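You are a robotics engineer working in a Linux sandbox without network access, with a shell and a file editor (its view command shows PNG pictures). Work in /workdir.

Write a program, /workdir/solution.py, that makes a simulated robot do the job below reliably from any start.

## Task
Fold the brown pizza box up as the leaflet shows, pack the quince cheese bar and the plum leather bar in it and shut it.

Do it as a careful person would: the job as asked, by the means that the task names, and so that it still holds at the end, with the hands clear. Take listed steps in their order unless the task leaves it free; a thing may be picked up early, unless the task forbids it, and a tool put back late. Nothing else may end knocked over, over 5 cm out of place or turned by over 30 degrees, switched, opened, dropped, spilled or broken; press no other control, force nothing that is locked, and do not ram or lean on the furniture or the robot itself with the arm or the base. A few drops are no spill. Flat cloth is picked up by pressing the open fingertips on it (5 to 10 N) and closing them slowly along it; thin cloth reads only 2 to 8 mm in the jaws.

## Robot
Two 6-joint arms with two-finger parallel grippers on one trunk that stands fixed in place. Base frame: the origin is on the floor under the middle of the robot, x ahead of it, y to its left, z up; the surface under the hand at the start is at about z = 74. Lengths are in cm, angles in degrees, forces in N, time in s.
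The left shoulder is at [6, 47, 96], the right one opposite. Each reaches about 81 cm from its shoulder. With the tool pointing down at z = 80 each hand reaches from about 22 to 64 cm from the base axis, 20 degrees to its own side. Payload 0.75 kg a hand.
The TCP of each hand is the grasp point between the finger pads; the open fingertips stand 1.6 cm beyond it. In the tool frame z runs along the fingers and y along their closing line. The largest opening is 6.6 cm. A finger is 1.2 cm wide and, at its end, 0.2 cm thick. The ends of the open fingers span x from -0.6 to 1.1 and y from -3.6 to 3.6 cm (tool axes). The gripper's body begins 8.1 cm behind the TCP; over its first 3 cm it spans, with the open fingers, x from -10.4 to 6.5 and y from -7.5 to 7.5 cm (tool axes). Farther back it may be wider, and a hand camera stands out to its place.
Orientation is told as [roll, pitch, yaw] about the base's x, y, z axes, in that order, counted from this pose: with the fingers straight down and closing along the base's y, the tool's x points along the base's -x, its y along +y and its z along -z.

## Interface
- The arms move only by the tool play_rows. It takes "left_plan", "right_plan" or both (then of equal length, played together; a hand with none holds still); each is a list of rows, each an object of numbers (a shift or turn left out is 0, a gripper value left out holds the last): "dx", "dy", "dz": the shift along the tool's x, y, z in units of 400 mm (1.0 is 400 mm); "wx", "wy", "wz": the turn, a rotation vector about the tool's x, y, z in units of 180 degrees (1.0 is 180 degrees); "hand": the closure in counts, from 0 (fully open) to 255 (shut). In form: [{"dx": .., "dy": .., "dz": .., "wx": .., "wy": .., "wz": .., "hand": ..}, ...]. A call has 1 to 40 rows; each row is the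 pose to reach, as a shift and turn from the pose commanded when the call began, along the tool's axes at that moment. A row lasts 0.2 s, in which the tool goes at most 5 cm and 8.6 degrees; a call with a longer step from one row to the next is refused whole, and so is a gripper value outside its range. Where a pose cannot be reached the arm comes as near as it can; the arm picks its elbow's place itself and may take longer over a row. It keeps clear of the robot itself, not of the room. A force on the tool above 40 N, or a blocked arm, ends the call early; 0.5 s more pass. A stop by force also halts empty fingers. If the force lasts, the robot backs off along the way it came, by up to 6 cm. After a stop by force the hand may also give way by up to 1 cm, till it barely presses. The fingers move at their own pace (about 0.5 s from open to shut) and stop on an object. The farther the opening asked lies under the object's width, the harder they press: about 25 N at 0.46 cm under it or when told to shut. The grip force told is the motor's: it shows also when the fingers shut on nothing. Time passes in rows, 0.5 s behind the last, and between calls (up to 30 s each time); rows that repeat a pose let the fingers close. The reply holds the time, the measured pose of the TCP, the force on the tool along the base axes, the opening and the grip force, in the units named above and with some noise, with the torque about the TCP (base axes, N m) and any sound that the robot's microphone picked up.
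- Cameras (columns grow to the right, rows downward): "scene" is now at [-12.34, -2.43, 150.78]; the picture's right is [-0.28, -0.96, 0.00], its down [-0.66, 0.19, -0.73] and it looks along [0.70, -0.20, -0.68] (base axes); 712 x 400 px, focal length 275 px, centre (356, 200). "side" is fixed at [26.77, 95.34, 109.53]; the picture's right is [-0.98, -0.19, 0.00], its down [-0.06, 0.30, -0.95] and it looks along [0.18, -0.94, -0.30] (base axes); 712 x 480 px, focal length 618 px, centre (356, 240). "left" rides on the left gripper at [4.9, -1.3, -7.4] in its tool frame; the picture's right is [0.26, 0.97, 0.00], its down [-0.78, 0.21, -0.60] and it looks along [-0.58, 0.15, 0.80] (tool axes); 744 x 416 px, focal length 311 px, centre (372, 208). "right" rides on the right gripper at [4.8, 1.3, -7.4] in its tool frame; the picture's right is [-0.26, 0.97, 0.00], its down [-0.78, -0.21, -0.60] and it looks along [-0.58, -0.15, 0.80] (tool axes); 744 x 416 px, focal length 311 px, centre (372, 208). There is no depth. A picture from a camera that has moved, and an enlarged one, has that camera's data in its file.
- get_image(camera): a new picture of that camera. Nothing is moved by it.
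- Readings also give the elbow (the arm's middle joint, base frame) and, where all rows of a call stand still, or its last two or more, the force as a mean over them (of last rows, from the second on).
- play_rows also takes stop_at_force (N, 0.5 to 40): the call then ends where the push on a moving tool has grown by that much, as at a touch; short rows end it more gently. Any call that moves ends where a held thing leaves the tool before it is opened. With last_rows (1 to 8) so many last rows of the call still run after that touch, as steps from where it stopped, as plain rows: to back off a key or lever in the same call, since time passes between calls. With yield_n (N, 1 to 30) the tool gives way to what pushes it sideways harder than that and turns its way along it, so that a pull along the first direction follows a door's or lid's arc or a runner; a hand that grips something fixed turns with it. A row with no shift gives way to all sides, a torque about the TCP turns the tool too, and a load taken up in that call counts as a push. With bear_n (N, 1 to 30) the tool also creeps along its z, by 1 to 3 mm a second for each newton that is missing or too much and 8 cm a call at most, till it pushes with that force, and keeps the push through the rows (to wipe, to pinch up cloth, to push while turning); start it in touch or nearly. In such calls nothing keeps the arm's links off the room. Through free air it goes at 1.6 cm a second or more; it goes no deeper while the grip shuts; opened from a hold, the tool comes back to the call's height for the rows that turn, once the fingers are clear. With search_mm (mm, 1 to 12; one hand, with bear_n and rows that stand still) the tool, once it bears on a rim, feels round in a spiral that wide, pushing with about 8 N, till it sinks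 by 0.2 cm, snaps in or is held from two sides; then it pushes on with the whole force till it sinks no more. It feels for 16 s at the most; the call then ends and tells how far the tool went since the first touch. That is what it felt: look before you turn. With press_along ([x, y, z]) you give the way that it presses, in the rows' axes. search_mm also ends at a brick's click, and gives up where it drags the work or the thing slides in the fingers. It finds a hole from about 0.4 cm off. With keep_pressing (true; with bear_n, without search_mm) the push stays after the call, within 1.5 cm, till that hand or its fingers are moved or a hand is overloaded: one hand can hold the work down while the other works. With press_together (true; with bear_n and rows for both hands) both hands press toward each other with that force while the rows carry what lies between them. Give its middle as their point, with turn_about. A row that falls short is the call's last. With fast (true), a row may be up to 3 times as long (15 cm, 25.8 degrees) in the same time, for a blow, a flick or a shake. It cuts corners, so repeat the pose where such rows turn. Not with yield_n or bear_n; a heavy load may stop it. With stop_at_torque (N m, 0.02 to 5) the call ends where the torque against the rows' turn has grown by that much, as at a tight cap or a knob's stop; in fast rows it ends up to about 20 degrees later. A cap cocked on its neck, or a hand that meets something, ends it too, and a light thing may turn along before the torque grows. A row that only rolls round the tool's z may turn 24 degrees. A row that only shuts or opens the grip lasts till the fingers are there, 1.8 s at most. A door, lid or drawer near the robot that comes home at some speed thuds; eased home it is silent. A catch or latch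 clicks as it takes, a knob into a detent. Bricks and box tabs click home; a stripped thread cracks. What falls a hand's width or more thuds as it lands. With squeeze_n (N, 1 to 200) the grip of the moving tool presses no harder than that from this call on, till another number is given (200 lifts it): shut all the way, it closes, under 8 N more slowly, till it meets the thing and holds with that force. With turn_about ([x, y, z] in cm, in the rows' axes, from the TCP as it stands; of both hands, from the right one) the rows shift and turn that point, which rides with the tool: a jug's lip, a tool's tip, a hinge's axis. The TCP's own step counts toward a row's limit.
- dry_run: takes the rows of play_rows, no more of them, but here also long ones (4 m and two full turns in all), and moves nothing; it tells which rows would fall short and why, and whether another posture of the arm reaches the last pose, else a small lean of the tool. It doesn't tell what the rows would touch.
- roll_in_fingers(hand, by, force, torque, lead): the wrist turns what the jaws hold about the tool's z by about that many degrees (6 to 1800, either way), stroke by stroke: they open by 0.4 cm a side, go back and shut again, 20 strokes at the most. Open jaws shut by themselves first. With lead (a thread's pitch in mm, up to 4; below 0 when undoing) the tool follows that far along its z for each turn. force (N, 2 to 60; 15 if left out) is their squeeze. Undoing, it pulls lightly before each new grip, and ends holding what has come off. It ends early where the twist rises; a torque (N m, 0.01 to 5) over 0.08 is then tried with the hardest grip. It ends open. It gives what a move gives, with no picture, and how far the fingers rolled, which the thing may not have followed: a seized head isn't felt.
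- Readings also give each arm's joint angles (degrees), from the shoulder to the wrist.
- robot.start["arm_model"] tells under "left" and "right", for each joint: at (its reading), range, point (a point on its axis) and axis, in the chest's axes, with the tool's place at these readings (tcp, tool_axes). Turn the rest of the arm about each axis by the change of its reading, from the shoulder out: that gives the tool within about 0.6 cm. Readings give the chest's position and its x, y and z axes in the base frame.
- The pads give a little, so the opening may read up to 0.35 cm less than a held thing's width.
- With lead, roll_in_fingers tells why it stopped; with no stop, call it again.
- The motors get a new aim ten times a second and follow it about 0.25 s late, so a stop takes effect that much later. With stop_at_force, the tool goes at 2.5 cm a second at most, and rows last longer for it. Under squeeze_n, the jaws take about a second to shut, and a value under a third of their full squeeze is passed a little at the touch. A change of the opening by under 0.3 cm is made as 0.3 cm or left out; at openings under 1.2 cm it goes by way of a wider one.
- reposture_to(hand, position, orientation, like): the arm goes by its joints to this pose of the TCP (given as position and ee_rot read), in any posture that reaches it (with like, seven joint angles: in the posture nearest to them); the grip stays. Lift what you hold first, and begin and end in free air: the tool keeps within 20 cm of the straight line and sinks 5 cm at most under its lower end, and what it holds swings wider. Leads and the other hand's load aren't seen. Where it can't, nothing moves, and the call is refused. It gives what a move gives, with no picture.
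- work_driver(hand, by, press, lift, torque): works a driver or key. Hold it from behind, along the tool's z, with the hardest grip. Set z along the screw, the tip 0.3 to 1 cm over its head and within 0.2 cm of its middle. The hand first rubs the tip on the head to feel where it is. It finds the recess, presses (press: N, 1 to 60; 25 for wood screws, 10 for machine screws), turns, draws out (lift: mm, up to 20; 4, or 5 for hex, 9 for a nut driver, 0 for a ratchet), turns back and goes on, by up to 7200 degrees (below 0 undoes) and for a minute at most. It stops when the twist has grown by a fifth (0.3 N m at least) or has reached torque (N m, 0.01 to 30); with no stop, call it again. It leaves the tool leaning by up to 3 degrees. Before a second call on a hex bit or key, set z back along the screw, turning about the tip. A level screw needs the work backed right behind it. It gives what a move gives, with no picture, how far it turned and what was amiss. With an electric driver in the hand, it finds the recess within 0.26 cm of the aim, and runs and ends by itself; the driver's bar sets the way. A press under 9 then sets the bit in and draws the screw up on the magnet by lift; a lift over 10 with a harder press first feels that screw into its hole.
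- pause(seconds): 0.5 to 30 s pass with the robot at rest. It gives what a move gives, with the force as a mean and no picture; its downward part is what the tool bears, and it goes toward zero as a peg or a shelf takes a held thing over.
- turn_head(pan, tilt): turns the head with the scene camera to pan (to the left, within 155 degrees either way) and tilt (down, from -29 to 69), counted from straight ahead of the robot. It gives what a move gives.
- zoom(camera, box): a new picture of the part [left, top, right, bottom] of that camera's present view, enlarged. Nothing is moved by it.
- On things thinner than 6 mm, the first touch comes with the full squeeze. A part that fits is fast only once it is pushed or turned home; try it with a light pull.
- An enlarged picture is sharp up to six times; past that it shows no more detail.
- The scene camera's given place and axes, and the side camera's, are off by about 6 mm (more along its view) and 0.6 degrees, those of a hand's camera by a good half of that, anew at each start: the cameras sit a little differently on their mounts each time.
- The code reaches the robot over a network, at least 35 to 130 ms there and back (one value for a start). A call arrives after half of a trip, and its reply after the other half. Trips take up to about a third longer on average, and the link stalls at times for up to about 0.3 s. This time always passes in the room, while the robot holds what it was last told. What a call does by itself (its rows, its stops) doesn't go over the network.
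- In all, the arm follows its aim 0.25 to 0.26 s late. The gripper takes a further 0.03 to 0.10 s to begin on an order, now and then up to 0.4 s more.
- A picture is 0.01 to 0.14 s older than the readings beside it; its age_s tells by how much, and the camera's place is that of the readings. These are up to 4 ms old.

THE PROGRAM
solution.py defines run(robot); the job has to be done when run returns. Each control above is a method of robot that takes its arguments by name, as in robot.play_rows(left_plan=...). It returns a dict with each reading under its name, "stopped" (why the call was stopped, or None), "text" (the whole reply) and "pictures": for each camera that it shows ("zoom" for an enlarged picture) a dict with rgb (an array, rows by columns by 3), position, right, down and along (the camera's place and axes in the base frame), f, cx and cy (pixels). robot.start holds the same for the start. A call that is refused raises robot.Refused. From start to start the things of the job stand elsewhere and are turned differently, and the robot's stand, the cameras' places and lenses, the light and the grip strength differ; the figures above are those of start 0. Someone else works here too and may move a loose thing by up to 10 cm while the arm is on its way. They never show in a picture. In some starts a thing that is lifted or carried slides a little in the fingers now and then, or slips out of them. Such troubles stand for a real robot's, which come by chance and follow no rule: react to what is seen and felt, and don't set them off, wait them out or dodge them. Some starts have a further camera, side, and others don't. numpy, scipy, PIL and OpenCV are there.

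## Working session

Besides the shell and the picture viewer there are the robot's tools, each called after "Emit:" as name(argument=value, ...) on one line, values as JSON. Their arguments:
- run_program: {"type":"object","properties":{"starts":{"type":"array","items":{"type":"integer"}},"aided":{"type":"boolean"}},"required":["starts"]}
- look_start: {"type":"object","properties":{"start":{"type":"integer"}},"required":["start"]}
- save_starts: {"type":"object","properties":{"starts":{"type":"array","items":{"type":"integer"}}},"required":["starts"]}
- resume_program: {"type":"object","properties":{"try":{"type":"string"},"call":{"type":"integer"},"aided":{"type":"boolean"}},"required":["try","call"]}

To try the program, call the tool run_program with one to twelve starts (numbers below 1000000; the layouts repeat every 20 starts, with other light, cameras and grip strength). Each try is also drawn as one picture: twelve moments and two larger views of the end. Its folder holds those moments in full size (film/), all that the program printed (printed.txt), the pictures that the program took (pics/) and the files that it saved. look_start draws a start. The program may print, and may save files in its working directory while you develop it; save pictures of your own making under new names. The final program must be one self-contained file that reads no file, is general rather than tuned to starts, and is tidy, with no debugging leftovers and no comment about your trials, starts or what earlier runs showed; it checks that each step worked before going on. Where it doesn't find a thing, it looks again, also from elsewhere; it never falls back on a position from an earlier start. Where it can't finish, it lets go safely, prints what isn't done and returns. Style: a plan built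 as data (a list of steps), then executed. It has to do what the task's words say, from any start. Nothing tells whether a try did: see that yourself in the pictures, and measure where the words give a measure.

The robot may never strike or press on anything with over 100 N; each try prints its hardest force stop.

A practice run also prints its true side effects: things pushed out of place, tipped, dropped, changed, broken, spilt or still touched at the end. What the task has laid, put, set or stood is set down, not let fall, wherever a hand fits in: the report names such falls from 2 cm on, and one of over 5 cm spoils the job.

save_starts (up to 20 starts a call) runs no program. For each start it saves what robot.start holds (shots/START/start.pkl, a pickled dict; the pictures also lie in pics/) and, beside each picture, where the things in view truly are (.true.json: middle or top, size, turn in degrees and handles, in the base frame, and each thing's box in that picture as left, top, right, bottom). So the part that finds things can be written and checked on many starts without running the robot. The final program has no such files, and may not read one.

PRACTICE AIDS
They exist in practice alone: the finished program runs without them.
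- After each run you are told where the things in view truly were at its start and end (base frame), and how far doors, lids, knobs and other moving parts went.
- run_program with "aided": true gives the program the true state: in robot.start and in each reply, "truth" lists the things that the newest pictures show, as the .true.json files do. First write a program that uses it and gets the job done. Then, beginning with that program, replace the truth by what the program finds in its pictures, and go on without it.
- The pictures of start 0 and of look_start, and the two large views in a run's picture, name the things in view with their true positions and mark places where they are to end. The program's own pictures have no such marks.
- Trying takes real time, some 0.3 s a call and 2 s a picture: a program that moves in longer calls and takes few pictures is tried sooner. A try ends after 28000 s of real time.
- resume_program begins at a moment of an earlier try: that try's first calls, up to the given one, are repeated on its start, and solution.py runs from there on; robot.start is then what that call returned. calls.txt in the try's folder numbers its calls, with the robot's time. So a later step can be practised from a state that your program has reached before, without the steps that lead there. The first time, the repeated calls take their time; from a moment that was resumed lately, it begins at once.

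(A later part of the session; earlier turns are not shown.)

```bash
cd /workdir; cat dev/core.py
```

```text
import re

import cv2
import numpy as np
from scipy.optimize import least_squares
from scipy.spatial.transform import Rotation

# ---------------------------------------------------------------- geometry
X, Y, Z = np.eye(3)
TABLE = 74.0
CARD = 0.3
DOWN = np.diag([-1.0, 1.0, -1.0])
TIP = np.array([0.4, 0.0, 1.6])
HALF_OPEN = 3.27


class Failed(Exception):
    """A step that could not be done."""


def vec(*a):
    return np.array(a, float)


def unit(a):
    return a / np.linalg.norm(a)


def turn(rotvec):
    return Rotation.from_rotvec(np.radians(rotvec)).as_matrix()


def rot(axis, degrees):
    return turn(np.asarray(axis, float) * degrees)


def rotvec(matrix):
    return np.degrees(Rotation.from_matrix(matrix).as_rotvec())


def wrap(degrees):
    return (degrees + 180.0) % 360.0 - 180.0


def sind(degrees):
    return np.sin(np.radians(degrees))


def cosd(degrees):
    return np.cos(np.radians(degrees))


def lean(azimuth, tilt, roll=0.0):
    """Tool axes with the fingers tilted toward an azimuth; at roll 0 they close across the tilt."""
    return rot(Z, azimuth) @ rot(Y, -tilt) @ rot(Z, roll) @ DOWN


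# ---------------------------------------------------------------- one arm
UPPER, FORE, HAND = np.hypot(30, 6), 30.0, 20.0
ELBOW_SET = np.degrees(np.arctan2(6, 30))
LOW = vec(-175, -104, 2, -175, -105, -175)
HIGH = vec(175, 70, 178, 175, 126, 175)
FLANGE = np.array([[0, 0, 1.0], [0, 1, 0], [-1, 0, 0]])
DROOP = vec(0, 0.155, 0.10, 0.4, 0.4, 0)
RUB_LOAD = vec(0, 0.095, 0.095, 0, 0, 0)
RUB_IDLE = vec(0.12, 0, 0, 0.15, 0.15, 0.15)
STIFFNESS = vec(0.75, 4.6, 4.0, 0.18, 0.65, 0.18)
FREE = np.zeros(6)


class Arm:
    """Kinematics of one arm, with what was measured of its joint errors and friction."""

    def __init__(self, name):
        self.name = name
        self.side = 1.0 if name == "right" else -1.0
        self.shoulder = vec(6, -47 * self.side, 96)
        self.offset, self.flex = np.zeros(6), np.zeros(6)
        self.way, self.trim = np.zeros(6), np.zeros(6)
        self.aim, self.push, self.drive, self.sent = None, FREE, None, None
        self.camera, self.lost = None, False

    def links(self, q):
        axes = rot(Z, self.side * q[0])
        elbow = self.shoulder + axes @ rot(Y, q[1] + ELBOW_SET) @ Z * UPPER
        axes = axes @ rot(Y, q[1] + q[2] - 90)
        wrist = elbow + axes @ X * FORE
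        axes = axes @ rot(X, self.side * q[3]) @ rot(Y, q[4]) @ rot(X, self.side * q[5])
        return elbow, wrist, wrist + axes @ X * HAND, axes @ FLANGE

    def forward(self, q):
        return self.links(q)[2:]

    def inverse(self, tcp, axes, near=None):
        d = tcp - axes[:, 2] * HAND - self.shoulder
        far = np.linalg.norm(d)
        if far > UPPER + FORE - 0.05:
            return None
        azimuth = np.degrees(np.arctan2(d[1], d[0]))
        rise = np.degrees(np.arcsin(d[2] / far))
        a = np.degrees(np.arccos((UPPER ** 2 + far ** 2 - FORE ** 2) / (2 * UPPER * far)))
        c = np.degrees(np.arccos((FORE ** 2 + far ** 2 - UPPER ** 2) / (2 * FORE * far)))
        lift, pitch = 90 - rise - a - ELBOW_SET, c - rise
        wrist = (rot(Z, azimuth) @ rot(Y, pitch)).T @ axes @ FLANGE.T
        r, b, t = Rotation.from_matrix(wrist).as_euler("XYX", degrees=True)
        s = self.side
        both = [vec(s * azimuth, lift, pitch + 90 - lift, s * r, b, s * t),
                vec(s * azimuth, lift, pitch + 90 - lift, wrap(s * r + 180), -b, wrap(s * t + 180))]
        return both[0] if near is None else min(both, key=lambda q: np.abs(q - near).sum())

    def load(self, q):
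        """Gravity torque on each joint, in N m."""
        elbow, wrist, _, axes = self.links(q)
        out = vec(cosd(self.side * q[0]), sind(self.side * q[0]), 0)
        hand = wrist + axes[:, 2] * 7 - axes[:, 0] * 0.7
        masses = [(self.shoulder * 0.3 + elbow * 0.7, 0.8), ((elbow + wrist) / 2, 0.75), (hand, 0.95)]
        twist = np.cross(hand - wrist, -Z) * 0.95
        along = unit(wrist - elbow)
        return 0.0981 * vec(0, sum(m * (c - self.shoulder) @ out for c, m in masses),
                            sum(m * (c - elbow) @ out for c, m in masses[1:]), self.side * twist @ along,
                            twist @ rot(along, self.side * q[3]) @ np.cross(Z, out), 0)

    def true_joints(self, motors):
        return motors + self.offset + self.flex * self.load(motors)

    def motors_for(self, joints):
        return joints - self.offset - self.flex * self.load(joints - self.offset)

    def tip_of(self, motors):
        tcp, axes = self.forward(self.true_joints(motors))
        return tcp + axes @ TIP, axes

    def motors_at(self, tip, axes, near=None):
        q = self.inverse(tip - axes @ TIP, axes, near)
        if q is None or margin(self.motors_for(q)) < 1:
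            raise Failed(f"the {self.name} hand does not reach {np.round(tip, 1)}")
        return self.motors_for(q)

    def give(self, q, push):
        """How far the soft joints must be sent beyond their place for the tip to bear a force and a torque."""
        if not push.any():
            return FREE
        tip, axes = self.tip_of(q)
        moved = [self.tip_of(q + e) for e in np.eye(6) * 0.1]
        work = [push[:3] @ (t - tip) / 100 + push[3:] @ np.radians(rotvec(a @ axes.T)) for t, a in moved]
        return np.array(work) / np.radians(0.1) / STIFFNESS

    def order(self, motors, push):
        """The pose to command so that the motors, against weight and friction, come to these angles."""
        drive = motors + self.give(motors, push)
        self.way = np.where(np.abs(drive - self.drive) > 0.02, np.sign(drive - self.drive), self.way)
        self.aim, self.push, self.drive = motors, push, drive
        load = self.load(motors)
        return self.forward(drive + self.trim - DROOP * load + self.way * (RUB_LOAD * np.abs(load) + RUB_IDLE))

    def restart(self, sent, motors):
        self.sent, self.aim, self.drive, self.push, self.trim = sent, motors, motors, FREE, np.zeros(6)


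def margin(q):
    return -99.0 if q is None else min((q - LOW).min(), (HIGH - q).min())


# ---------------------------------------------------------------- both arms
def plan_rows(start, poses):
    """Poses (tcp, axes, closure) as the rows that the robot takes."""
    tcp0, axes0 = start
    rows = []
    for tcp, axes, closure in poses:
        row = dict(zip(("dx", "dy", "dz", "wx", "wy", "wz"), np.r_[axes0.T @ (tcp - tcp0) / 40, rotvec(axes0.T @ axes) / 180].tolist()))
        rows.append(row if closure is None else dict(row, hand=float(closure)))
    return rows


def in_steps(starts, orders):
    """The same poses for each hand, with more between them wherever a step is too long for a row."""
    out, last = {name: [] for name in orders}, dict(starts)
    for poses in zip(*orders.values()):
        steps = {name: (tcp - last[name][0], rotvec(last[name][1].T @ axes), grip) for name, (tcp, axes, grip) in zip(orders, poses)}
        n = int(max(max(np.linalg.norm(shift) / 4.8, np.linalg.norm(swing) / 8.3) for shift, swing, _ in steps.values())) + 1
        for name, (shift, swing, grip) in steps.items():
            out[name] += [(last[name][0] + shift * t, last[name][1] @ turn(swing * t), grip) for t in np.arange(1, n + 1) / n]
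            last[name] = out[name][-1]
    return out


class Hands:
    """Moves the fingertips through true poses: a way is a list of (tip, axes, closure), with a push if they bear on something."""

    def __init__(self, robot):
        self.robot, self.reply = robot, robot.start
        self.arms = {name: Arm(name) for name in ("left", "right")}
        for name in self.arms:
            self.resume(name)

    def call(self, control, **arguments):
        reply = getattr(self.robot, control)(**arguments)
        if "left_position" in reply:
            self.reply = reply
        return reply

    def read(self, name):
        axes = Rotation.from_euler("xyz", self.reply[name + "_ee_rot"], degrees=True).as_matrix() @ DOWN
        return vec(*self.reply[name + "_position"]), axes

    def motors(self, name):
        told = np.delete(self.reply[name + "_joint angles"], 2)
        q = self.arms[name].inverse(*self.read(name), told)
        return told if q is None or np.abs(q - told).max() > 3 else q

    def tip(self, name):
        return self.arms[name].tip_of(self.motors(name))

    def goal(self, name):
        return self.arms[name].tip_of(self.arms[name].aim)

    def resume(self, name):
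        self.arms[name].restart(self.read(name), self.motors(name))
        self.arms[name].lost = True

    def reposture(self, name, tip, axes):
        arm = self.arms[name]
        q = arm.motors_at(tip, axes)
        tcp, axes = arm.forward(q)
        angles = Rotation.from_matrix(axes @ DOWN.T).as_euler("xyz", degrees=True)
        self.call("reposture_to", hand=name, position=tcp.tolist(), orientation=angles.tolist(),
                  like=np.insert(q, 2, 0).tolist())
        arm.restart((tcp, axes), self.motors(name))
        arm.lost = False

    def straight(self, name, way, pace=3.5, spin=6.0):
        """Motor angles, row by row, for straight moves of the tip."""
        arm, (tip0, axes0), rows = self.arms[name], self.goal(name), []
        q, push0 = arm.aim, arm.push
        for tip, axes, closure, *push in way:
            axes, push = axes0 if axes is None else axes, push[0] if push else FREE
            swing = rotvec(axes0.T @ axes)
            n = int(np.ceil(max(1, np.linalg.norm(tip - tip0) / pace, np.linalg.norm(swing) / spin,
                                np.linalg.norm((push - push0)[:3]) / 4) - 1e-6))
            for t in np.arange(1, n + 1) / n:
                q = arm.motors_at(tip0 + (tip - tip0) * t, axes0 @ turn(swing * t), q)
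                rows.append((q, closure, push0 + (push - push0) * t))
            tip0, axes0, push0 = tip, axes, push
        return rows

    def curved(self, name, way):
        """Motor angles, row by row, for moves by the joints through free air."""
        arm, rows = self.arms[name], []
        q0 = arm.aim
        arm.trim = np.zeros(6)
        for tip, axes, closure in way:
            q1 = arm.motors_at(tip, axes)
            poses = [arm.forward(q0 + (q1 - q0) * t) for t in np.linspace(0, 1, 9)]
            n = int(np.ceil(8 * max(max(np.linalg.norm(b[0] - a[0]) / 3.4, np.linalg.norm(rotvec(a[1].T @ b[1])) / 6.5)
                                    for a, b in zip(poses, poses[1:])) + 1e-6))
            rows += [(q0 + (q1 - q0) * t, closure, FREE) for t in np.arange(1, n + 1) / n]
            q0 = q1
        return rows

    def play(self, rows, **options):
        """Plays rows of motor angles for one hand or both; tells whether they all ran."""
        n = max(len(r) for r in rows.values())
        orders = {name: [self.arms[name].order(q, push) + (closure,) for q, closure, push in r + r[-1:] * (n - len(r))]
                  for name, r in rows.items()}
        while orders[next(iter(rows))]:
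            orders = in_steps({name: self.arms[name].sent for name in rows}, orders)
            reply = self.call("play_rows", **{name + "_plan": plan_rows(self.arms[name].sent, orders[name][:40]) for name in rows}, **options)
            slipped = re.search(r"row (\d+).*left the tool", reply["stopped"] or "")
            if not slipped and (reply["stopped"] or "short by" in reply["text"]):
                for name in rows:
                    self.resume(name)
                return False
            for name in rows:
                arm = self.arms[name]
                arm.sent, arm.lost = (self.read(name), True) if slipped else (orders[name][:40][-1][:2], arm.lost)
                orders[name] = orders[name][int(slipped[1]) - 1 if slipped else 40:]
        return True

    def move(self, name, *way, pace=3.5, spin=6.0, **options):
        return self.play({name: self.straight(name, way, pace, spin)}, **options)

    def swing(self, **ways):
        return self.play({name: self.curved(name, way) for name, way in ways.items()})

    def settle(self, *names, within=0.08, rounds=4):
        """Nudges the joints of free hands till the readings agree with the aim."""
        for _ in range(rounds):
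            rows = {}
            for name in names:
                arm = self.arms[name]
                if np.linalg.norm(self.tip(name)[0] - self.goal(name)[0]) > within:
                    miss = arm.aim - self.motors(name)
                    large = np.abs(miss) > vec(0.04, 0.04, 0.05, 0.15, 0.1, 0.4)
                    arm.trim = arm.trim + np.clip(miss, -1.5, 1.5) * large
                    arm.way = np.where(large, np.sign(miss), arm.way)
                    rows[name] = [(arm.aim, None, arm.push)]
            if not rows:
                return
            self.play(rows)

    def picture(self, camera):
        view = self.call("get_image", camera=camera)["pictures"][camera]
        arm = self.arms.get(camera)
        return placed(view, *camera_pose(arm, self.motors(camera), arm.camera)) if arm and arm.camera else view


# ---------------------------------------------------------------- cameras
def project(view, points):
    d = np.asarray(points, float) - view["position"]
    depth = np.maximum(d @ view["along"], 1e-3)
    return np.stack([view["cx"] + view["f"] * (d @ view["right"]) / depth,
                     view["cy"] + view["f"] * (d @ view["down"]) / depth], -1)


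def axes_of(view):
    return np.stack([view["right"], view["down"], view["along"]], 1)


def placed(view, position, axes):
    return dict(view, position=position, right=axes[:, 0], down=axes[:, 1], along=axes[:, 2])


def shifted(view, x):
    return placed(view, view["position"] + x[:3], turn(x[3:6]) @ axes_of(view))


def sample(image, pixels):
    pixels = np.clip(pixels - 0.5, -1e4, 1e4).astype(np.float32)
    return cv2.remap(image, pixels[..., 0], pixels[..., 1], cv2.INTER_LINEAR)


def in_view(view, points, border=4):
    q = project(view, points)
    high, wide = view["rgb"].shape[:2]
    return ((points - view["position"]) @ view["along"] > 2) & (q > border).all(-1) & (q < (wide - border, high - border)).all(-1)


def across(view, points, tangents, outward):
    """Where edge points show in a picture, and the outward normals of the edges there."""
    q = project(view, points)
    t = project(view, points + 0.05 * tangents) - q
    n = np.stack([t[:, 1], -t[:, 0]], 1) / (np.linalg.norm(t, axis=1)[:, None] + 1e-9)
    return q, n * np.sign(((project(view, points + 0.05 * outward) - q) * n).sum(1))[:, None]


def warmth(rgb):
    """Red less blue: positive on the card, negative on the table."""
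    soft = cv2.GaussianBlur(rgb.astype(np.float32), (0, 0), 0.7)
    return soft[..., 0] - soft[..., 2]


def brightness(rgb):
    return cv2.GaussianBlur(rgb.astype(np.float32).mean(2), (0, 0), 0.7)


def robust_step(residual, x, prior, scale):
    """A few Gauss-Newton steps with outliers weighted down; gives the solution and its information."""
    for _ in range(3):
        r = residual(x)
        jac = np.stack([(residual(x + e * 1e-3) - r) / 1e-3 for e in np.eye(len(x))], 1)
        w = 0.25 / (scale ** 2 + r ** 2)
        info = jac.T @ (jac * w[:, None]) + np.diag(prior ** -2.0)
        x = x - np.linalg.solve(info, jac.T @ (w * r) + x / prior ** 2)
    return x, info


# ---------------------------------------------------------------- the box
def mirrored(half):
    return half + [(-u, v) for u, v in half[::-1]]


def panels():
    """Each panel's parent, a point and the direction of its crease, and its outline when it lies flat."""
    table = {"base": (None, (0, 0), X, mirrored([(8.15, -8.65), (8.15, 8.65)])),
             "front wall": ("base", (0, -8.65), -X, mirrored([(8.15, -14.47), (8.15, -8.65)])),
             "wall top": ("front wall", (0, -14.47), -X, mirrored([(7.85, -15.14), (7.85, -14.47)])),
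             "inner wall": ("wall top", (0, -15.14), -X, mirrored([(7.55, -20.7), (7.85, -15.14)])),
             "back wall": ("base", (0, 8.65), X, mirrored([(8.15, 8.65), (8.15, 14.48)])),
             "lid": ("back wall", (0, 14.48), X, mirrored([(7.7, 14.48), (7.7, 30.65)])),
             "lid flap": ("lid", (0, 30.65), X, mirrored([(7.2, 30.65), (6.0, 35.65)]))}
    for s, side in ((1, "right "), (-1, "left ")):
        def flipped(corners, end=1):
            return [(s * u, end * v) for u, v in corners[::s * end]]

        table[side + "side"] = ("base", (s * 8.15, 0), -s * Y, flipped([(8.15, -8.32), (13.95, -8.32), (13.95, 8.32), (8.15, 8.32)]))
        for end, ear in ((-1, "front ear"), (1, "back ear")):
            table[side + ear] = (side + "side", (0, end * 8.32), end * X,
                                 flipped([(8.45, 8.32), (13.75, 8.32), (13.75, 12.2), (12.75, 14.2), (8.45, 14.2)], end))
        table[side + "lid wing"] = ("lid", (s * 7.7, 0), -s * Y, flipped(
            [(7.7, 15.1), (8.6, 15.3), (9.7, 15.95), (10.6, 16.95), (11.45, 18.2), (12.6, 20.4), (12.6, 28.1), (7.7, 29.9)]))
        table[side + "tab"] = ("inner wall", (0, 0), X, flipped([(2.9, -21.02), (6.0, -21.02), (6.15, -20.7), (2.75, -20.7)]))
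    return {name: (parent, vec(*at, CARD / 2), axis, np.array(corners, float)) for name, (parent, at, axis, corners) in table.items()}


PANELS = panels()


def rims():
    """Points along every panel's edges, on both faces: panel, place, direction and outward normal."""
    rows = []
    for k, (_, _, _, corners) in enumerate(PANELS.values()):
        for a, b in zip(corners, np.roll(corners, -1, 0)):
            length = np.linalg.norm(b - a)
            t = (b - a) / length
            for s in np.linspace(0.3, length - 0.3, int(length * 2)) if length > 1 else ():
                rows += [(k, *(a + t * s), z, *t, 0, t[1], -t[0], 0) for z in (0.02, CARD - 0.02)]
    rows = np.array(rows)
    return rows[:, 0].astype(int), rows[:, 1:4], rows[:, 4:7], rows[:, 7:]


RIM_PANEL, RIM_POINT, RIM_ALONG, RIM_OUT = rims()


def frame(pose):
    """Origin and axes of the box for a pose (x, y, yaw)."""
    return vec(pose[0], pose[1], TABLE), rot(Z, pose[2])


def placements(pose, angles):
    """For each panel, the shift and turn that take it from the flat blank to where it is."""
    out = {None: frame(pose)}
    for name, (parent, at, axis, _) in PANELS.items():
        origin, axes = out[parent]
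        turned = axes @ rot(axis, angles[name]) if angles.get(name) else axes
        out[name] = origin + (axes - turned) @ at, turned
    return np.array([out[name][0] for name in PANELS]), np.array([out[name][1] for name in PANELS])


def rim_points(placement, chosen):
    origins, axes = (part[RIM_PANEL[chosen]] for part in placement)
    return origins + np.einsum("nij,nj->ni", axes, RIM_POINT[chosen])


def depth_of_card(view, placement, pixels):
    """How far along its view the camera meets the box at these pixels; infinite where it doesn't."""
    rays = np.c_[(pixels - (view["cx"], view["cy"])) / view["f"], np.ones(len(pixels))] @ axes_of(view).T
    depth = np.full(len(pixels), np.inf)
    for origin, axes, (_, _, _, corners) in zip(*placement, PANELS.values()):
        edges = np.roll(corners, -1, 0) - corners
        normals = np.r_[np.c_[edges[:, 1], -edges[:, 0], 0 * edges[:, 0]], [Z, -Z]]
        room = np.r_[(normals[:-2, :2] * corners).sum(1), CARD, 0] - normals @ axes.T @ (view["position"] - origin)
        rate = rays @ axes @ normals.T + 1e-12
        enter, leave = np.where(rate < 0, room / rate, 0).max(1), np.where(rate > 0, room / rate, np.inf).min(1)
        depth = np.where(enter < leave, np.minimum(depth, enter), depth)
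    return depth


def silhouette(view, placement):
    """The rim points that border on what lies behind the box, with their pixels and outward normals."""
    points = rim_points(placement, slice(None))
    chosen = np.flatnonzero(in_view(view, points))
    points = points[chosen]
    q = project(view, points)
    t = project(view, points + 0.05 * np.einsum("nij,nj->ni", placement[1][RIM_PANEL[chosen]], RIM_ALONG[chosen])) - q
    n = np.c_[t[:, 1], -t[:, 0]] / (np.linalg.norm(t, axis=1)[:, None] + 1e-9)
    step = n * (view["f"] / ((points - view["position"]) @ view["along"]))[:, None]
    bare = [np.isinf(depth_of_card(view, placement, q + step * far)) for far in (0.05, 0.5, -0.05, -0.5)]
    sign = (bare[0] & bare[1]) * 1.0 - (bare[2] & bare[3])
    return chosen[sign != 0], q[sign != 0], (n * sign[:, None])[sign != 0]


def fit_outline(view, pose, angles, camera_prior, pose_prior, reaches, loose=()):
    """Fits the camera's error, the box's pose and the angles of loose panels to the card's outline in a picture."""
    warm, x = warmth(view["rgb"]), np.zeros(9 + len(loose))
    prior = np.r_[camera_prior, pose_prior, [8.0] * len(loose)]

    def box(y):
        return placements(pose + y[6:9], dict(angles, **{name: angles.get(name, 0) + a for name, a in zip(loose, y[9:])}))

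    for reach in reaches:
        chosen, q, n = silhouette(shifted(view, x), box(x))
        if len(chosen) < 10:
            return x, np.diag(prior ** -2.0), 0
        s = np.arange(-reach - 5, reach + 6)
        line = sample(warm, q[:, None] + n[:, None] * s[None, :, None])
        k = np.arange(5, len(s) - 6)
        edge = (line[:, k] > 0) & (line[:, k + 1] <= 0) & (line[:, k - 5] > 12) & (line[:, k + 5] < -10)
        d = np.where(edge, s[k] + line[:, k] / np.maximum(line[:, k] - line[:, k + 1], 1e-3), 1e3)
        d = d[np.arange(len(d)), np.abs(d).argmin(1)]
        found = d < 900
        chosen, n, target = chosen[found], n[found], (q + n * d[:, None])[found]

        def residual(y):
            return ((project(shifted(view, y), rim_points(box(y), chosen)) - target) * n).sum(1)

        x, info = robust_step(residual, x, prior, max(reach / 5, 0.6))
    return x, info, int((np.abs(residual(x)) < 1.5).sum())


def search_blank(view):
    """The pose at which the blank's shape best covers what is card-coloured on the table."""
    xs, ys = np.arange(-15.0, 100.0, 0.5), np.arange(-60.0, 85.0, 0.5)
    grid = np.stack(np.meshgrid(xs, ys, [TABLE], indexing="ij"), -1)[:, :, 0]
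    card = np.clip(sample(warmth(view["rgb"]), project(view, grid)) / 25, -1, 1)
    best = (-1.0, None)
    for yaw in range(-180, 180, 3):
        inside = np.zeros((161, 161), np.uint8)
        for *_, corners in PANELS.values():
            cv2.fillPoly(inside, [np.round((corners @ rot(Z, yaw)[:2, :2].T)[:, ::-1] * 2 + 80).astype(np.int32)], 1)
        rim = cv2.dilate(inside, np.ones((9, 9), np.uint8)) - inside
        score = cv2.matchTemplate(card, (inside / inside.sum() - rim / rim.sum()).astype(np.float32), cv2.TM_CCORR) / 2
        i, j = np.unravel_index(score.argmax(), score.shape)
        if score[i, j] > best[0]:
            best = score[i, j], vec(xs[i + 80], ys[j + 80], yaw)
    return best[1], best[0]


# ---------------------------------------------------------------- calibration
def finger_edges():
    """Points on the outline of the open fingers as their own camera sees it, in the tool frame."""
    points, tangents, outward = [], [], []
    for s in (1, -1):
        for d in np.linspace(0.3, 2.7, 12):
            points += [(0.892 + 0.207 * d, s * (HALF_OPEN + 0.17 + 0.418 * d), 1.6 - d),
                       (-0.095 - 0.338 * d, s * (HALF_OPEN + 0.088 * d), 1.6 - d)]
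            tangents += [(0.207, s * 0.418, -1), (-0.338, s * 0.088, -1)]
            outward += [(1, 0, 0), (0, -s, 0)]
        for x in np.linspace(0.1, 0.7, 8):
            points.append((x, s * HALF_OPEN, 1.6))
            tangents.append((1, 0, 0))
            outward.append((0, -s, 0))
    return np.array(points), np.array(tangents, float), np.array(outward, float)


def fit_mount(mount, pictures):
    """Fits how a hand's camera sits on its mount to the dark outline of the fingers."""
    light = np.percentile([brightness(p["rgb"]) for p in pictures], 70, axis=0).astype(np.float32)
    logs, (points, tangents, outward), tries = np.log(light + 15), finger_edges(), []
    q0, n0 = across(mount, points, tangents, outward)
    steps = np.arange(-1.3, 1.31, 0.1)
    shifts = np.stack(np.meshgrid(steps, steps, steps[::3]), -1).reshape(-1, 3) @ axes_of(mount).T
    q = project(mount, points[None] - shifts[:, None])
    contrast = np.clip(sample(logs, q + 3 * n0) - sample(logs, q - 3 * n0), -0.5, 0.5).mean(1)
    x = np.r_[shifts[contrast.argmax()], 0, 0, 0]
    for reach in (7, 5, 3, 3):
        q, n = across(shifted(mount, x), points, tangents, outward)
        s = np.arange(-reach, reach + 0.1, 0.25)[None, :, None]
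        rise = sample(light, q[:, None] + n[:, None] * (s + 0.75)) - sample(light, q[:, None] + n[:, None] * (s - 0.75))
        target, clear = q + n * s[0, rise.argmax(1)], rise.max(1) > 8
        x, info = robust_step(lambda y: ((project(shifted(mount, y), points) - target) * n).sum(1) * clear,
                              x, vec(0.4, 0.4, 0.4, 0.35, 0.35, 0.35), 0.5)
    return x, info


def camera_pose(arm, motors, mount):
    tcp, axes = arm.forward(arm.true_joints(motors))
    return tcp + axes @ mount["position"], axes @ axes_of(mount)


def fit_arms(arms, sights, mounts, pose):
    """Fits joint errors, camera mounts and the blank's pose to where the hands' cameras saw themselves."""
    spread = np.r_[[1.5, 1.5, 1.5, 3, 3, 3], [1e-3, 0.3, 0.3, 1, 1, 1e-3], [0.4] * 6]
    origin0, axes0 = frame(pose)

    def unpack(y):
        for i, arm in enumerate(arms.values()):
            x = y[18 * i:18 * i + 18] * spread
            given, error, _ = mounts[arm.name]
            arm.offset, arm.flex, arm.camera = x[:6], x[6:12], shifted(given, error + x[12:])
        return pose + y[36:] * vec(1.2, 1.2, 0.8)

    def misses(y):
        origin, axes = frame(unpack(y))
        out = []
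        for name, motors, seen, _ in sights:
            position, camera = camera_pose(arms[name], motors, arms[name].camera)
            back = axes0 @ axes.T
            out.append(np.r_[origin0 + back @ (position - origin) - seen["position"], rotvec(back @ camera @ axes_of(seen).T)])
        return out

    def residual(y):
        terms = [s[3] @ m for s, m in zip(sights, misses(y))]
        for i, name in enumerate(arms):
            terms += [y[18 * i:18 * i + 12], np.linalg.cholesky(mounts[name][2]).T @ (y[18 * i + 12:18 * i + 18] * 0.4)]
        return np.concatenate(terms + [y[36:]])

    y = least_squares(residual, np.zeros(39), loss="soft_l1", max_nfev=15).x
    return unpack(y), np.array(misses(y))
```

```bash
cd /workdir; cat dev/job.py; cat dev/aid.py dev/dbg.py dev/mk.sh dev/y1.py
```

```text
# ---------------------------------------------------------------- moves on the card
WALL, TOP, INNER, EAR_WIDE = 5.82, 0.67, 5.56, 5.3
SIDE_AT, END_AT, EAR_AT = 8.15, 8.65, 8.32
JAWS = 2 * HALF_OPEN
TAPER, BACK = 0.088, 0.418
GUARD = 18.7
BODY = np.array([(-10.8, 0, -12.6), (6.1, 0, -9.6), (1.1, 7.5, -9.7), (1.1, -7.5, -9.7), (-3.4, 7.5, -12.6), (-3.4, -7.5, -12.6)])
OPEN, SHUT = 0.0, 255.0
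# front wall, wall top, inner wall, fingertip's place on the inner wall, tilt, other fingertip's gap, push forward and down
ROLL = np.array([(0, 0, 14, 4.3, 48, 9, 0, 0), (20, 8, 27, 4.0, 48, 9, 0, 1), (50, 9, 30, 3.2, 48, 4, 1, 0), (75, 8, 28, 2.2, 44, 3, 2, 0),
                 (89, 10, 28, 1.6, 38, 2, 4, 1), (92, 28, 32, 1.5, 34, 1.5, 7, 4), (92, 55, 32, 1.5, 30, 1.2, 4, 8), (91, 80, 28, 1.5, 26, 1, 0, 10),
                 (90, 87, 22, 1.8, 22, 0.6, 0, 12), (90, 87, 16, 3.8, 18, 0.2, 0, 4), (90, 87, 35, 4.1, 14, 0, 0, 4), (90, 87, 55, 4.3, 8, 0, 0, 3),
                 (90, 87, 75, 4.4, 3, 0, 0, 2), (90, 88, 90, 4.4, 0, 0, 0, 2)])
PARK = {"left": (vec(30, 38, 96), lean(-20, 0)), "right": (vec(30, -38, 96), lean(20, 0))}


def closure(width):
    return float(np.clip(255 * (1 - width / JAWS), 0, 255))


def tool(along, closing):
    """Tool axes from the way the fingers point and the line on which they close."""
    z = unit(along)
    y = unit(closing - z * (closing @ z))
    return np.stack([np.cross(y, z), y, z], 1)


def stroke_shape(length, start, goal, anchor, steepest):
    """Rows of (tilt, width, angle) for jaws that fold a flap while one fingertip stays inside its crease."""
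    def corner(angle):
        return vec(-length * cosd(angle) - 0.15 * sind(angle) - anchor, length * sind(angle) - 0.15 * cosd(angle) - 0.15)

    height, tilt, rows = max(corner(start)[1], 0.0), 0.0, []
    for angle in np.arange(start, goal + 1.9, 2.0):
        edge = corner(angle)
        if angle - tilt < 45:
            tilt = max(0.0, np.degrees(np.arctan2(edge[1], -edge[0]) - np.arcsin(height / np.linalg.norm(edge))))
            if tilt > steepest:
                break
        else:
            tilt = min(tilt + 1.2, steepest - 10) if tilt < steepest - 10 else tilt
        out, up = vec(-cosd(tilt), sind(tilt)), vec(sind(tilt), cosd(tilt))
        normal = vec(-sind(angle), -cosd(angle))
        by_edge = edge @ out - TAPER * (edge @ up)
        by_tip = (0.15 - vec(anchor, 0.15) @ normal) / max(out @ normal, 1e-3)
        rows.append((tilt, by_edge if angle - tilt < 85 else by_tip, angle))
    return np.array(rows)


def bearing(force, lever=np.zeros(3)):
    """The push of a fingertip that bears down, at a lever from the middle of the jaws."""
    return np.r_[-Z * force, np.cross(lever, -Z * force) / 100]


def stroke_stages(crease, inward, slant, length, start, goal, anchor, steepest=52, force=8.0, first=-2.3):
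    axis, upright = np.cross(Z, inward), tool(rot(inward, slant) @ -Z, inward)
    pin = crease + inward * anchor + Z * (CARD + 0.5 * abs(sind(slant)))
    shape = stroke_shape(length, start, goal, anchor, steepest)

    def pose(tilt, width, grip, up=0.0):
        lever = rot(axis, tilt) @ inward * width / 2
        return pin - lever + Z * up, rot(axis, tilt) @ upright, grip, bearing(0 if up else force, lever)

    first, bite = first if start < 5 else 0.0, closure(shape[0, 1] - 0.6)
    fold = [pose(t, shape[0, 1], bite) for t in np.arange(first, 0, 0.5)]
    fold += [pose(t, w, closure(w - 0.6 * min(1, (goal - a) / 30))) for t, w, a in shape]
    leave = [pose(shape[-1, 0], w, closure(w)) for w in np.linspace(shape[-1, 1], JAWS, 6)[1:]]
    leave += [pose(shape[-1, 0], JAWS, OPEN, 0.6), pose(shape[-1, 0] - 10, JAWS, OPEN, 7.0)]
    return ([pose(first, JAWS, OPEN, 0.7)], [pose(first, JAWS, OPEN, 0.3), pose(first, JAWS, OPEN, 0.05), pose(first, JAWS, OPEN)],
            [pose(first, shape[0, 1], bite)] * 4, fold + fold[-1:] * 2, leave)


def prise_stages(crease, inward, slant, tilt, goal=58):
    """Jaws take an ear by its edges, the inner fingertip in the slit beside it, and turn it up with its side."""
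    axis, upright, low = np.cross(Z, inward), tool(rot(inward, slant) @ -Z, inward), Z * 0.5 * abs(sind(slant))
    bite = closure(EAR_WIDE - 0.7)

    def landing(high, grip, force=0.0):
        return crease - inward * 2.85 + low + Z * high, rot(axis, tilt) @ upright, grip, bearing(force)

    def turned(angle, grip, force, up=0.0):
        swing = rot(axis, angle)
        middle = crease + Z * CARD / 2 + swing @ (low - inward * (3.5 if grip == OPEN else 2.95) + Z * (up - CARD / 2))
        return middle, swing @ upright, grip, bearing(force, swing @ inward * min(2.6, angle / 4))

    return ([landing(1.0, OPEN)], [landing(0.4, OPEN), landing(0.15, OPEN), landing(0.15, OPEN, 7)], [landing(0.15, bite, 7)] * 6,
            [turned(a, bite, 8) for a in np.r_[0, 1, 2:goal + 1:2.0, goal]],
            [turned(a, bite, 4) for a in np.arange(goal, 23, -4.0)] + [turned(24, OPEN, 0)] * 3
            + [turned(24, OPEN, 0, up) for up in (0.3, 0.6, 1.0, 2.0, 4.0)])


def edge_of(inward, angle):
    """Where the outer corner of a wall's top edge is, seen from the table under its crease."""
    return Z * CARD / 2 + (WALL * sind(angle) - CARD / 2 * cosd(angle)) * Z - (WALL * cosd(angle) + CARD / 2 * sind(angle)) * inward


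def cam_pose(crease, inward, slant, angle, force=0.0, up=0.0):
    """Shut fingers, tilting inward, whose back bears on the top edge of a wall."""
    swing, deep = rot(np.cross(Z, inward), np.interp(angle, (58, 130), (0, 40))), np.interp(angle, (60, 115), (3.0, 2.0))
    axes = swing @ tool(rot(inward, slant) @ -Z, inward)
    lever = swing @ inward * (0.17 + BACK * deep) - axes[:, 2] * deep
    push = force * rot(np.cross(Z, inward), np.interp(angle, (95, 140), (0, 75))) @ inward
    return crease + edge_of(inward, angle) - lever + Z * up, axes, SHUT, np.r_[push, np.cross(lever, push) / 100]


def corner_stages(corner, along, inward, start, goal, back=70, reach=3.1):
    """Upright jaws fold a flap at the end of a standing wall: one finger pushes it round, the other backs the wall from outside."""
    def pose(angle, up=0.0):
        normal = -along * sind(angle) - inward * cosd(angle)
        backer = along * reach - inward * CARD / 2
        pusher = (inward * sind(angle) - along * cosd(angle)) * reach + normal * CARD / 2
        middle = corner + (backer + pusher) / 2 + unit(normal - inward) * 0.9 + Z * up
        return middle, tool(-Z, pusher - backer), closure(np.linalg.norm(pusher - backer))

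    def wide(up):
        return pose(back, up)[:2] + (OPEN,)

    return ([pose(start, 4.0)], [pose(start)] + [pose(a) for a in np.r_[start:goal:7.0, goal, goal, goal]],
            [pose(a) for a in np.arange(goal, back, -12.0)] + [wide(0), wide(4.0)])


def twist_stages(crease, axis, flat, grip_at, start, goal, back):
    down = -axis * np.sign(axis[2])

    def pose(angle, grip, up=0.0):
        out = rot(axis, angle) @ flat
        return crease + out * grip_at - down * up, tool(down, np.cross(axis, out)), grip

    ajar = closure(2.5)
    return ([pose(start, OPEN, 3)], [pose(start, OPEN)] + [pose(start, SHUT)] * 4,
            [pose(a, SHUT) for a in np.arange(start, goal + 1, 5)] + [pose(goal, SHUT)],
            [pose(a, SHUT) for a in np.arange(goal, back - 1, -7)] + [pose(back, ajar)] * 3 + [pose(back, ajar, 3.5)])


class Job:
    def __init__(self, robot):
        self.hands = Hands(robot)
        self.pose, self.angles, self.bars = None, {}, {}

    def at(self, u, v, z=0.0):
        origin, axes = frame(self.pose)
        return origin + axes @ vec(u, v, z)

    def way(self, u, v, z=0.0):
        return rot(Z, self.pose[2]) @ vec(u, v, z)

    def ease(self, name, stages):
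        """How far the arm stays from its joints' limits and from a straight wrist."""
        way = [pose for stage in stages for pose in stage]
        joints = [self.hands.arms[name].inverse(tip - axes @ TIP, axes) for tip, axes, *_ in way[::3] + way[-1:]]
        if any(q is None for q in joints) or np.abs(np.diff(joints, axis=0)).max(initial=0) > 120:
            return -99
        near = min((tip + BODY @ axes.T)[:, 0].min() for tip, axes, *_ in way)
        return min(10 * (near - GUARD), *(min(margin(q), q[4] + 0.01 * (180 - abs(q[5]))) for q in joints))

    def either(self, name, stages):
        """The stages with the hand one way round or the other, whichever is easier."""
        turned = [[(tip, axes @ rot(Z, 180), *rest) for tip, axes, *rest in stage] for stage in stages]
        return max(stages, turned, key=lambda s: self.ease(name, s))

    def travel(self, clear=9.0, **goals):
        """Takes hands up, across and down to poses (tip, axes, closure)."""
        h, top = self.hands, TABLE + clear
        low = {name: h.straight(name, [(h.goal(name)[0] * (1, 1, 0) + Z * top, None, None)])
               for name in goals if h.goal(name)[0][2] < top - 0.5}
        if low:
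            h.play(low)
        for name in goals:
            if h.arms[name].lost:
                h.reposture(name, *h.goal(name))
        if not h.swing(**{name: [(tip + Z * max(0, top - tip[2]), axes, grip)] for name, (tip, axes, grip, *_) in goals.items()}):
            raise Failed("a hand was held up on its way")
        h.play({name: h.straight(name, [goal], pace=2.5) for name, goal in goals.items()})

    def sight(self, name):
        """Finds the box anew in a hand's picture, as that hand has it."""
        view = self.hands.picture(name)
        x, _, count = fit_outline(view, self.pose, self.angles, [0.02, 0.02, 0.1, 0.15, 0.15, 0.05], (0.6, 0.6, 1.0), (25, 12, 6, 4))
        self.pose = self.pose + x[6:9]
        return x, count

    def park(self, *names):
        self.travel(**{name: PARK[name] + (OPEN,) for name in names})

    # ------------------------------------------------------------ holding and shifting the blank
    def pad(self, name, u, v, tilt=30):
        """The pose of open fingers that rest on the flat card."""
        side = self.hands.arms[name].side
        return self.at(u, v, CARD + 0.5 * sind(tilt)), lean(self.pose[2] + 90 * side, tilt)

    def hold(self, force=8.0, **pads):
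        h = self.hands
        self.travel(**{name: (tip + Z * 1.2, axes, OPEN) for name, (tip, axes) in pads.items()})
        h.settle(*pads, within=0.15, rounds=2)
        h.play({name: h.straight(name, [(tip, axes, OPEN), (tip, axes, OPEN, bearing(force))], pace=0.5) for name, (tip, axes) in pads.items()})

    def lift(self, *names, by=3.0):
        h = self.hands
        h.play({name: h.straight(name, [(h.tip(name)[0] + Z * up, None, None) for up in (0.3, by)]) for name in names})

    def drag(self, target):
        h, force = self.hands, 6.0
        spots = {"left": (0, 18), "right": (0, -12)}
        pads = {name: self.pad(name, *spot) for name, spot in spots.items()}
        self.hold(force, **pads)
        start = self.pose
        n = int(max(np.linalg.norm((target - start)[:2]), abs(target[2] - start[2]) / 3) / 0.7) + 1
        ways = {name: [] for name in spots}
        for t in np.arange(1, n + 1) / n:
            self.pose = start + (target - start) * t
            for name, spot in spots.items():
                tip, axes = self.pad(name, *spot)
                slide = unit(tip - (ways[name][-1] if ways[name] else pads[name])[0])
                ways[name].append((tip, axes, OPEN, bearing(force) + np.r_[slide * force * 0.5, 0, 0, 0]))
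        h.play({name: h.straight(name, way + way[-1:]) for name, way in ways.items()})
        show(h, "dragged", "left", "right")
        self.lift(*spots)

    # ------------------------------------------------------------ folding
    def stroke(self, name, stages, squeeze):
        """Folds a flap with one hand: one fingertip pins the card inside the crease, the other works on the flap."""
        h = self.hands
        above, press, bite, fold, leave = self.either(name, stages)
        self.travel(**{name: above[0]})
        h.settle(name)
        h.move(name, *press, pace=0.3)
        h.move(name, *bite, squeeze_n=squeeze)
        show(h, "bite", name)
        h.move(name, *fold, spin=3)
        show(h, "fold", name)
        self.peek()
        h.move(name, *leave)
        show(h, "off")

    def prise(self, name, sign, v, slant):
        h = self.hands
        for tilt in (-2.5, -3.5, -1.5):
            above, press, bite, fold, leave = self.either(name, prise_stages(self.at(sign * SIDE_AT, v), self.way(-sign, 0), slant, tilt))
            self.travel(**{name: above[0]})
            h.settle(name)
            h.move(name, *press, pace=0.3)
            h.move(name, *bite, squeeze_n=20)
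            show(h, "bite", name)
            if abs(h.reply[name + "_opening"] - EAR_WIDE + 0.13) < 0.2 or MOCK:
                h.move(name, *fold, spin=3)
                show(h, "fold", name)
                h.move(name, *leave)
                show(h, "off")
                return
            h.move(name, press[1], press[1], above[0])

    def crush(self, name, sign, v, slant, start, goal):
        """Takes a side so far over that it springs back to upright."""
        h, crease, inward = self.hands, self.at(sign * SIDE_AT, v), self.way(-sign, 0)

        def pose(angle, force=0.0, up=0.0):
            tip, axes, *rest = cam_pose(crease, inward, slant, angle, force, up)
            return tip, axes @ flip, *rest

        def reached():
            tip, axes = h.tip(name)
            normal = unit(axes[:, 1] * np.sign(axes[:, 1] @ inward) + BACK * axes[:, 2])
            angles = np.arange(100, 175.0)
            return angles[np.argmin([abs((crease + edge_of(inward, a) - tip) @ normal - 0.16) for a in angles])]

        flip = np.eye(3)
        fold = [pose(start - 11, 0, 4), pose(start - 11)] + [pose(a, (a - start) / 12) for a in np.arange(start, 138, 4.0)]
        flip = fold[0][1].T @ self.either(name, [fold])[0][0][1]
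        fold = [(tip, axes @ flip, *rest) for tip, axes, *rest in fold]
        self.travel(**{name: fold[0]})
        h.move(name, *fold[:9], pace=1.0)
        show(h, f"begun", name)
        h.move(name, *fold[9:], pace=1.0)
        show(h, f"toppled {reached()}", name)
        for force in np.arange(9, 34, 3.0):
            angle = reached()
            if angle >= goal or np.linalg.norm(h.reply[name + "_ft_force"]) > 32:
                break
            h.move(name, *[pose(min(goal + 1, angle + 4), force)] * 2)
            show(h, f"{force} a{reached()}", name)
        self.peek()
        h.move(name, *[pose(a, (a - 85) / 20) for a in np.arange(reached(), 84, -6.0)], pose(80), pose(80, 0, 4))
        show(h, "off")

    def fold_ear(self, name, sign, end, start, goal):
        h = self.hands
        corner = self.at(sign * (SIDE_AT - 0.1), end * EAR_AT, 4.2)
        above, fold, leave = self.either(name, corner_stages(corner, self.way(0, -end), self.way(-sign, 0), start, goal))
        self.travel(**{name: above[0]})
        h.settle(name, within=0.15)
        for part in np.array_split(np.arange(len(fold)), 2):
            h.move(name, *[fold[i] for i in part], pace=1.5, squeeze_n=25)
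            show(h, "ear", name)
        h.move(name, *leave, pace=2)
        show(h, "off")

    def fold_side(self, name, sign, v, slant):
        part = "right side" if sign > 0 else "left side"
        for k in range(3):
            self.look()
            start = self.angles[part]
            if start > 76 or start < 5:
                return
            reach = WALL * cosd(start) + 0.15 * sind(start) - TAPER * WALL * sind(start)
            anchor = min(JAWS - reach - (0.42 if start < 5 else 0.65), 5.2)
            self.stroke(name, stroke_stages(self.at(sign * SIDE_AT, v), self.way(-sign, 0), slant, WALL, start,
                                            152 if anchor > 3 else 140, anchor, 43 if anchor > 3 else 52), 12 if start < 45 else 25)

    def twist(self, name, stages):
        """Pinches a standing flap from above and turns it about its crease."""
        h = self.hands
        above, pinch, fold, leave = self.either(name, stages)
        self.travel(**{name: above[0]})
        h.settle(name, within=0.2, rounds=2)
        h.move(name, *pinch, pace=2, squeeze_n=25)
        show(h, "pinch", name)
        h.move(name, *fold)
        show(h, "top", "left", "right")
        h.move(name, *leave, spin=7.5)
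        show(h, "off")

    def ear_stages(self, sign, end, start):
        crease = self.at(sign * SIDE_AT, end * EAR_AT, 4.3)
        return twist_stages(crease, Z * sign * end, self.way(0, end), 3.7, start, 150, 90)

    def roll_way(self, start):
        """Jaws that roll the front wall over: one fingertip pushes the inner wall round, the other backs the front wall."""
        upright = tool(-Z, self.way(0, 1))

        def pose(tip, tilt, width, push=(0, 0)):
            axes = rot(self.way(1, 0), tilt) @ upright
            lever, force = axes[:, 1] * width / 2, self.way(0, *push)
            return self.at(0, tip[0] - END_AT, tip[1] + CARD / 2) - lever, axes, closure(width), np.r_[force, np.cross(lever, force) / 100]

        def heading(angle):
            return vec(-cosd(angle), sind(angle))

        way = [pose(vec(-13.5, 0.5), 48, 0), pose(vec(-11.2, 0.5), 48, 0)]
        for t in np.arange(0.2, len(ROLL) - 0.99, 0.2):
            wall, top, inner, along, tilt, gap, forward, down = (np.interp(t, np.arange(len(ROLL)), column) for column in ROLL.T)
            slope = wall + top + inner
            tip = WALL * heading(wall) + TOP * heading(wall + top) + along * heading(slope) + CARD / 2 * heading(slope - 90)
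            span = (tip[0] + CARD / 2 + gap) / cosd(tilt)
            way.append(pose(tip, tilt, np.clip(span, 0, JAWS * np.clip(t - 2, 0, 1)), (forward, -down)))
        return way

    def roll_front(self):
        h, name = self.hands, "right"
        way, = self.either(name, [self.roll_way(self.angles["inner wall"])])
        self.travel(**{name: way[0]})
        h.settle(name, within=0.15)
        h.move(name, way[1], squeeze_n=200)
        for k in range(1, len(ROLL)):
            h.move(name, *way[5 * k - 3:5 * k + 2], pace=1.2, spin=3)
            show(h, f"roll {k}", "right")
            if k in (6, 8, 10, 12):
                self.peek()
            if k == 8:
                self.lift("left")
                self.park("left")
        h.move(name, *[way[-1][:2] + (SHUT, bearing(5))] * 4)
        show(h, "shut", name)
        h.move(name, *[way[-1][:2] + (SHUT, bearing(15))] * 2)
        show(h, "down", name)
        h.move(name, way[-1][:2] + (SHUT,), *[way[-1][:2] + (closure(3),)] * 4)
        show(h, "open", name)

    # ------------------------------------------------------------ the bars
    def carry(self, source, target, floor, clear):
        """Takes a bar by its long sides from one place (x, y, yaw) and sets it down at another."""
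        h, name = self.hands, "right"

        def stages(tilt, turned):
            def pose(place, high, grip):
                return vec(place[0], place[1], TABLE + high), lean(place[2], tilt), grip

            a = source + (0, 0, 180 * (abs(wrap(source[2] - 30)) > 90))
            b = target + (0, 0, 180 * turned)
            low = 0.35 + 0.5 * sind(tilt)
            return ([pose(a, 3.5, OPEN)], [pose(a, low, OPEN)] + [pose(a, low, SHUT)] * 6, [pose(a, clear, SHUT)],
                    [pose(b, clear, SHUT)], [pose(b, floor + low - 0.15, SHUT)] + [pose(b, floor + low - 0.15, closure(6.0))] * 3,
                    [pose(b, clear + 2, closure(6.0))])

        choices = [self.either(name, stages(tilt, turned)) for tilt in (0, 12, 24, 36) for turned in (0, 1)]
        above, take, up, over, put, leave = max(choices, key=lambda s: min(self.ease(name, s), 15))
        self.travel(**{name: above[0]})
        h.settle(name, within=0.15)
        h.move(name, *take, pace=1.2, squeeze_n=6)
        show(h, "take", name)
        h.move(name, *up, pace=1.5)
        h.move(name, *over, pace=2.5)
        h.move(name, *put, pace=1.0)
        show(h, "put", name)
        h.move(name, *leave, pace=2)
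def to_mine(job,p):
    "true planar pose (x,y,yaw) -> calibrated frame"
    a,b=job.gauge
    return vec(*(b[:2]+rot(Z,b[2]-a[2])[:2,:2]@(vec(*p[:2])-a[:2])),p[2]+b[2]-a[2])
PARTS=[f'{s} {p}' for s in('left','right') for p in('side','front ear','back ear','lid wing')]+['front wall','wall top','inner wall','back wall','lid','lid flap']
def look(job):
    if MOCK:
        job.mock=getattr(job,'mock',0)+1
        for p in PARTS: job.angles[p]=(0,28,38,70,80)[(job.mock-1)%5]
        return
    job.pose=to_mine(job,true_pose())
    for p in PARTS: job.angles[p]=now(p) if p in TRUTH else job.angles.get(p,job.m.get('angles',{}).get(p,0))
Job.look=look
def peek(job,P=None,half=16):
    if job.peeks: zoom_at(job.hands,job.scene,job.at(*(P or job.peeks)),half)
Job.peek=peek; Job.peeks=None
def start_job(robot):
    job=Job(robot); job.hands,m=restore(robot)
    job.scene=job.hands.picture('scene')
    job.pose=m['pose']; job.gauge=m.get('gauge') or (m['tp'] if m.get('tp') is not None else true_pose() if TRUTH else m['pose'],m['pose']); job.m=m
    if not MOCK: job.look()
    return job
def save(job,name):
    checkpoint(job.hands,name,**dict(job.m,pose=job.pose,gauge=job.gauge,angles=job.angles))
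def bar(job,name):
    if MOCK: return {'q':vec(37.3,-24,26),'p':vec(63.2,-18.3,-9)}[name[0]]
    t=TRUTH[name]; return to_mine(job,(*t['centre'][:2],t['yaw']+90))
import pickle, base64, sys
np.set_printoptions(precision=2, suppress=True, linewidth=200)
F0=lambda a:','.join(f'{x:.0f}' for x in a)
F1=lambda a:','.join(f'{x:.1f}' for x in a)
F2=lambda a:','.join(f'{x:.2f}' for x in a)
TRUTH={}
NCALL=[0]
_call=Hands.call
def call(s,control,**k):
    r=_call(s,control,**k); NCALL[0]+=1
    if 'truth' in r: TRUTH.update({t['name'].replace('brown pizza box ',''):t for t in r['truth']})
    extra=[l for l in r['text'].split('\n') if l.strip() and not l.startswith(('stop','time_s','left_','right_','chest','head','left joints','right joints'))]
    if control in('play_rows','pause','reposture_to') and (extra or r['stopped']): print(f'  [{NCALL[0]}] TEXT',str(r['stopped'])[:70 if 'left the' in str(r['stopped']) else 100],*[e[:200] for e in extra])
    return r
Hands.call=call
def angles():
    ab=lambda n:''.join(w[0] for w in n.split()).upper()
    b=TRUTH.get('brown pizza box')
    return '| '+' '.join(f"{ab(n)}={t['now']:.0f}" for n,t in sorted(TRUTH.items()) if abs(t.get('now',0))>2.5)+(f" @{F1(b['centre'])} {b['yaw']:.0f} t{b['tilt']}" if b else '')
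def show(h,tag,*names):
    s=f'[{NCALL[0]}] {tag}'
    for n in names: s+=f" {n[0]}:e {F2(h.tip(n)[0]-h.goal(n)[0])} F {F0(h.reply[n+'_ft_force'])} o{h.reply[n+'_opening']}"
    print(s,angles())
def true_pose():
    M={'brown pizza box':(0,0),'back wall':(0,11.57),'front wall':(0,-11.57),'inner wall':(0,-18.02),'left back ear':(-11.05,11.26),'left front ear':(-11.05,-11.26),'right back ear':(11.05,11.26),'right front ear':(11.05,-11.26),'left side':(-11.06,0),'right side':(11.06,0),'lid':(0,22.63),'wall top':(0,-14.81),'left lid wing':(-9.95,22.98),'right lid wing':(9.95,22.98)}
    T=TRUTH; n=[k for k in M if k in T and T[k]['centre'][2]<74.25]
    a=np.array([complex(*M[k]) for k in n]); b=np.array([complex(*T[k]['centre'][:2]) for k in n])
    if len(n)<3: return vec(*T['brown pizza box']['centre'][:2],T['brown pizza box']['yaw'])
    r=((b-b.mean())*(a-a.mean()).conj()).sum(); r/=abs(r); c=b.mean()-r*a.mean()
    return vec(c.real,c.imag,np.degrees(np.angle(r)))
def strip(o):
    if isinstance(o,dict): return {k:strip(v) for k,v in o.items() if k!='rgb'}
    return o
def checkpoint(h,name,**more):
    st=dict(arms={n:strip(vars(a)) for n,a in h.arms.items()},more=strip(more),n=NCALL[0])
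    pickle.dump(st,open(f'state_{name}.pkl','wb')); print(f'== checkpoint {name} at call {NCALL[0]} t={h.reply["time_s"]}')
def restore(robot):
    st=pickle.loads(base64.b64decode(STATE)); h=Hands(robot); NCALL[0]=st['n']
    for n,a in h.arms.items(): vars(a).update({'drive':st['arms'][n]['aim'],'lost':True,**st['arms'][n]})
    if 'truth' in robot.start: TRUTH.update({t['name'].replace('brown pizza box ',''):t for t in robot.start['truth']})
    return h,st['more']
def zoom_at(h,view,P,half,camera='scene'):
    u,v=project(view,P); H,W=(400,712) if camera=='scene' else (480,712) if camera=='side' else (416,744)
    hw=min(W/2,half*view['f']/((np.array(P)-view['position'])@view['along'])); hh=hw*H/W
    u=np.clip(u,hw,W-hw); v=np.clip(v,hh,H-hh)
    return h.call('zoom',camera=camera,box=[int(u-hw),int(v-hh),int(u+hw),int(v+hh)])['pictures']['zoom']
MOCK=False
def tracker(m):
    p0=m.get('tp') if m.get('tp') is not None else (true_pose() if TRUTH else None)
    def box():
        d=true_pose()-p0 if TRUTH else 0
        c,B=frame(m['pose']+d); return B,lambda u,v,z=0:c+B@vec(u,v,z)
    return box
def now(n): return TRUTH[n]['now'] if TRUTH else 0
#!/bin/sh
# mk.sh exp [state.pkl]
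cd /workdir
cat dev/core.py dev/job.py dev/dbg.py dev/aid.py > solution.py
if [ -n "$2" ]; then echo "STATE='$(base64 -w0 $2)'" >> solution.py; fi
cat dev/$1.py >> solution.py
python3 -m py_compile solution.py
python3 dev/mock.py
def run(robot):
    job=start_job(robot); h=job.hands; job.peeks=(0,-8,4); name='right'
    flip=np.sign(h.goal(name)[1][:,1]@job.way(0,1))
    axes=tool(rot(job.way(0,1),12)@-Z,job.way(0,flip))
    print(h.goal(name)[1],axes)
    def at(w,f=0): return job.at(4.5,-END_AT-0.15+w/2,2.0),axes,closure(w),bearing(f)
    h.move(name,at(3),at(2),at(1.4),at(0.95),at(0.95),at(0.95),pace=1); show(h,'closed',name); job.look()
    L=tool(-Z+job.way(0.35,-0.3),job.way(1,0))
    def p(v,z,f=0): return job.at(-5,-END_AT+v,z),L,SHUT,bearing(f)
    way,=job.either('left',[[p(0.55,8),p(0.55,6.5),p(0.55,6.2,8),p(0.55,6.2,16),p(0.55,6.1,24)]])
    job.travel(left=way[0]); h.settle('left'); show(h,'above','left'); job.peek()
    for w in way[1:]:
        h.move('left',w,w,pace=0.5); show(h,f'press z{h.tip("left")[0][2]-74:.2f}','left','right')
    job.peek()
    h.move(name,*[at(0.9)[:2]+(SHUT,)]*3); show(h,'shut',name)
    h.move(name,*[at(0.9)[:2]+(closure(3),)]*3); show(h,'open',name)
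    job.lift('left'); show(h,'lifted')
    job.peek()
    save(job,'front')
```

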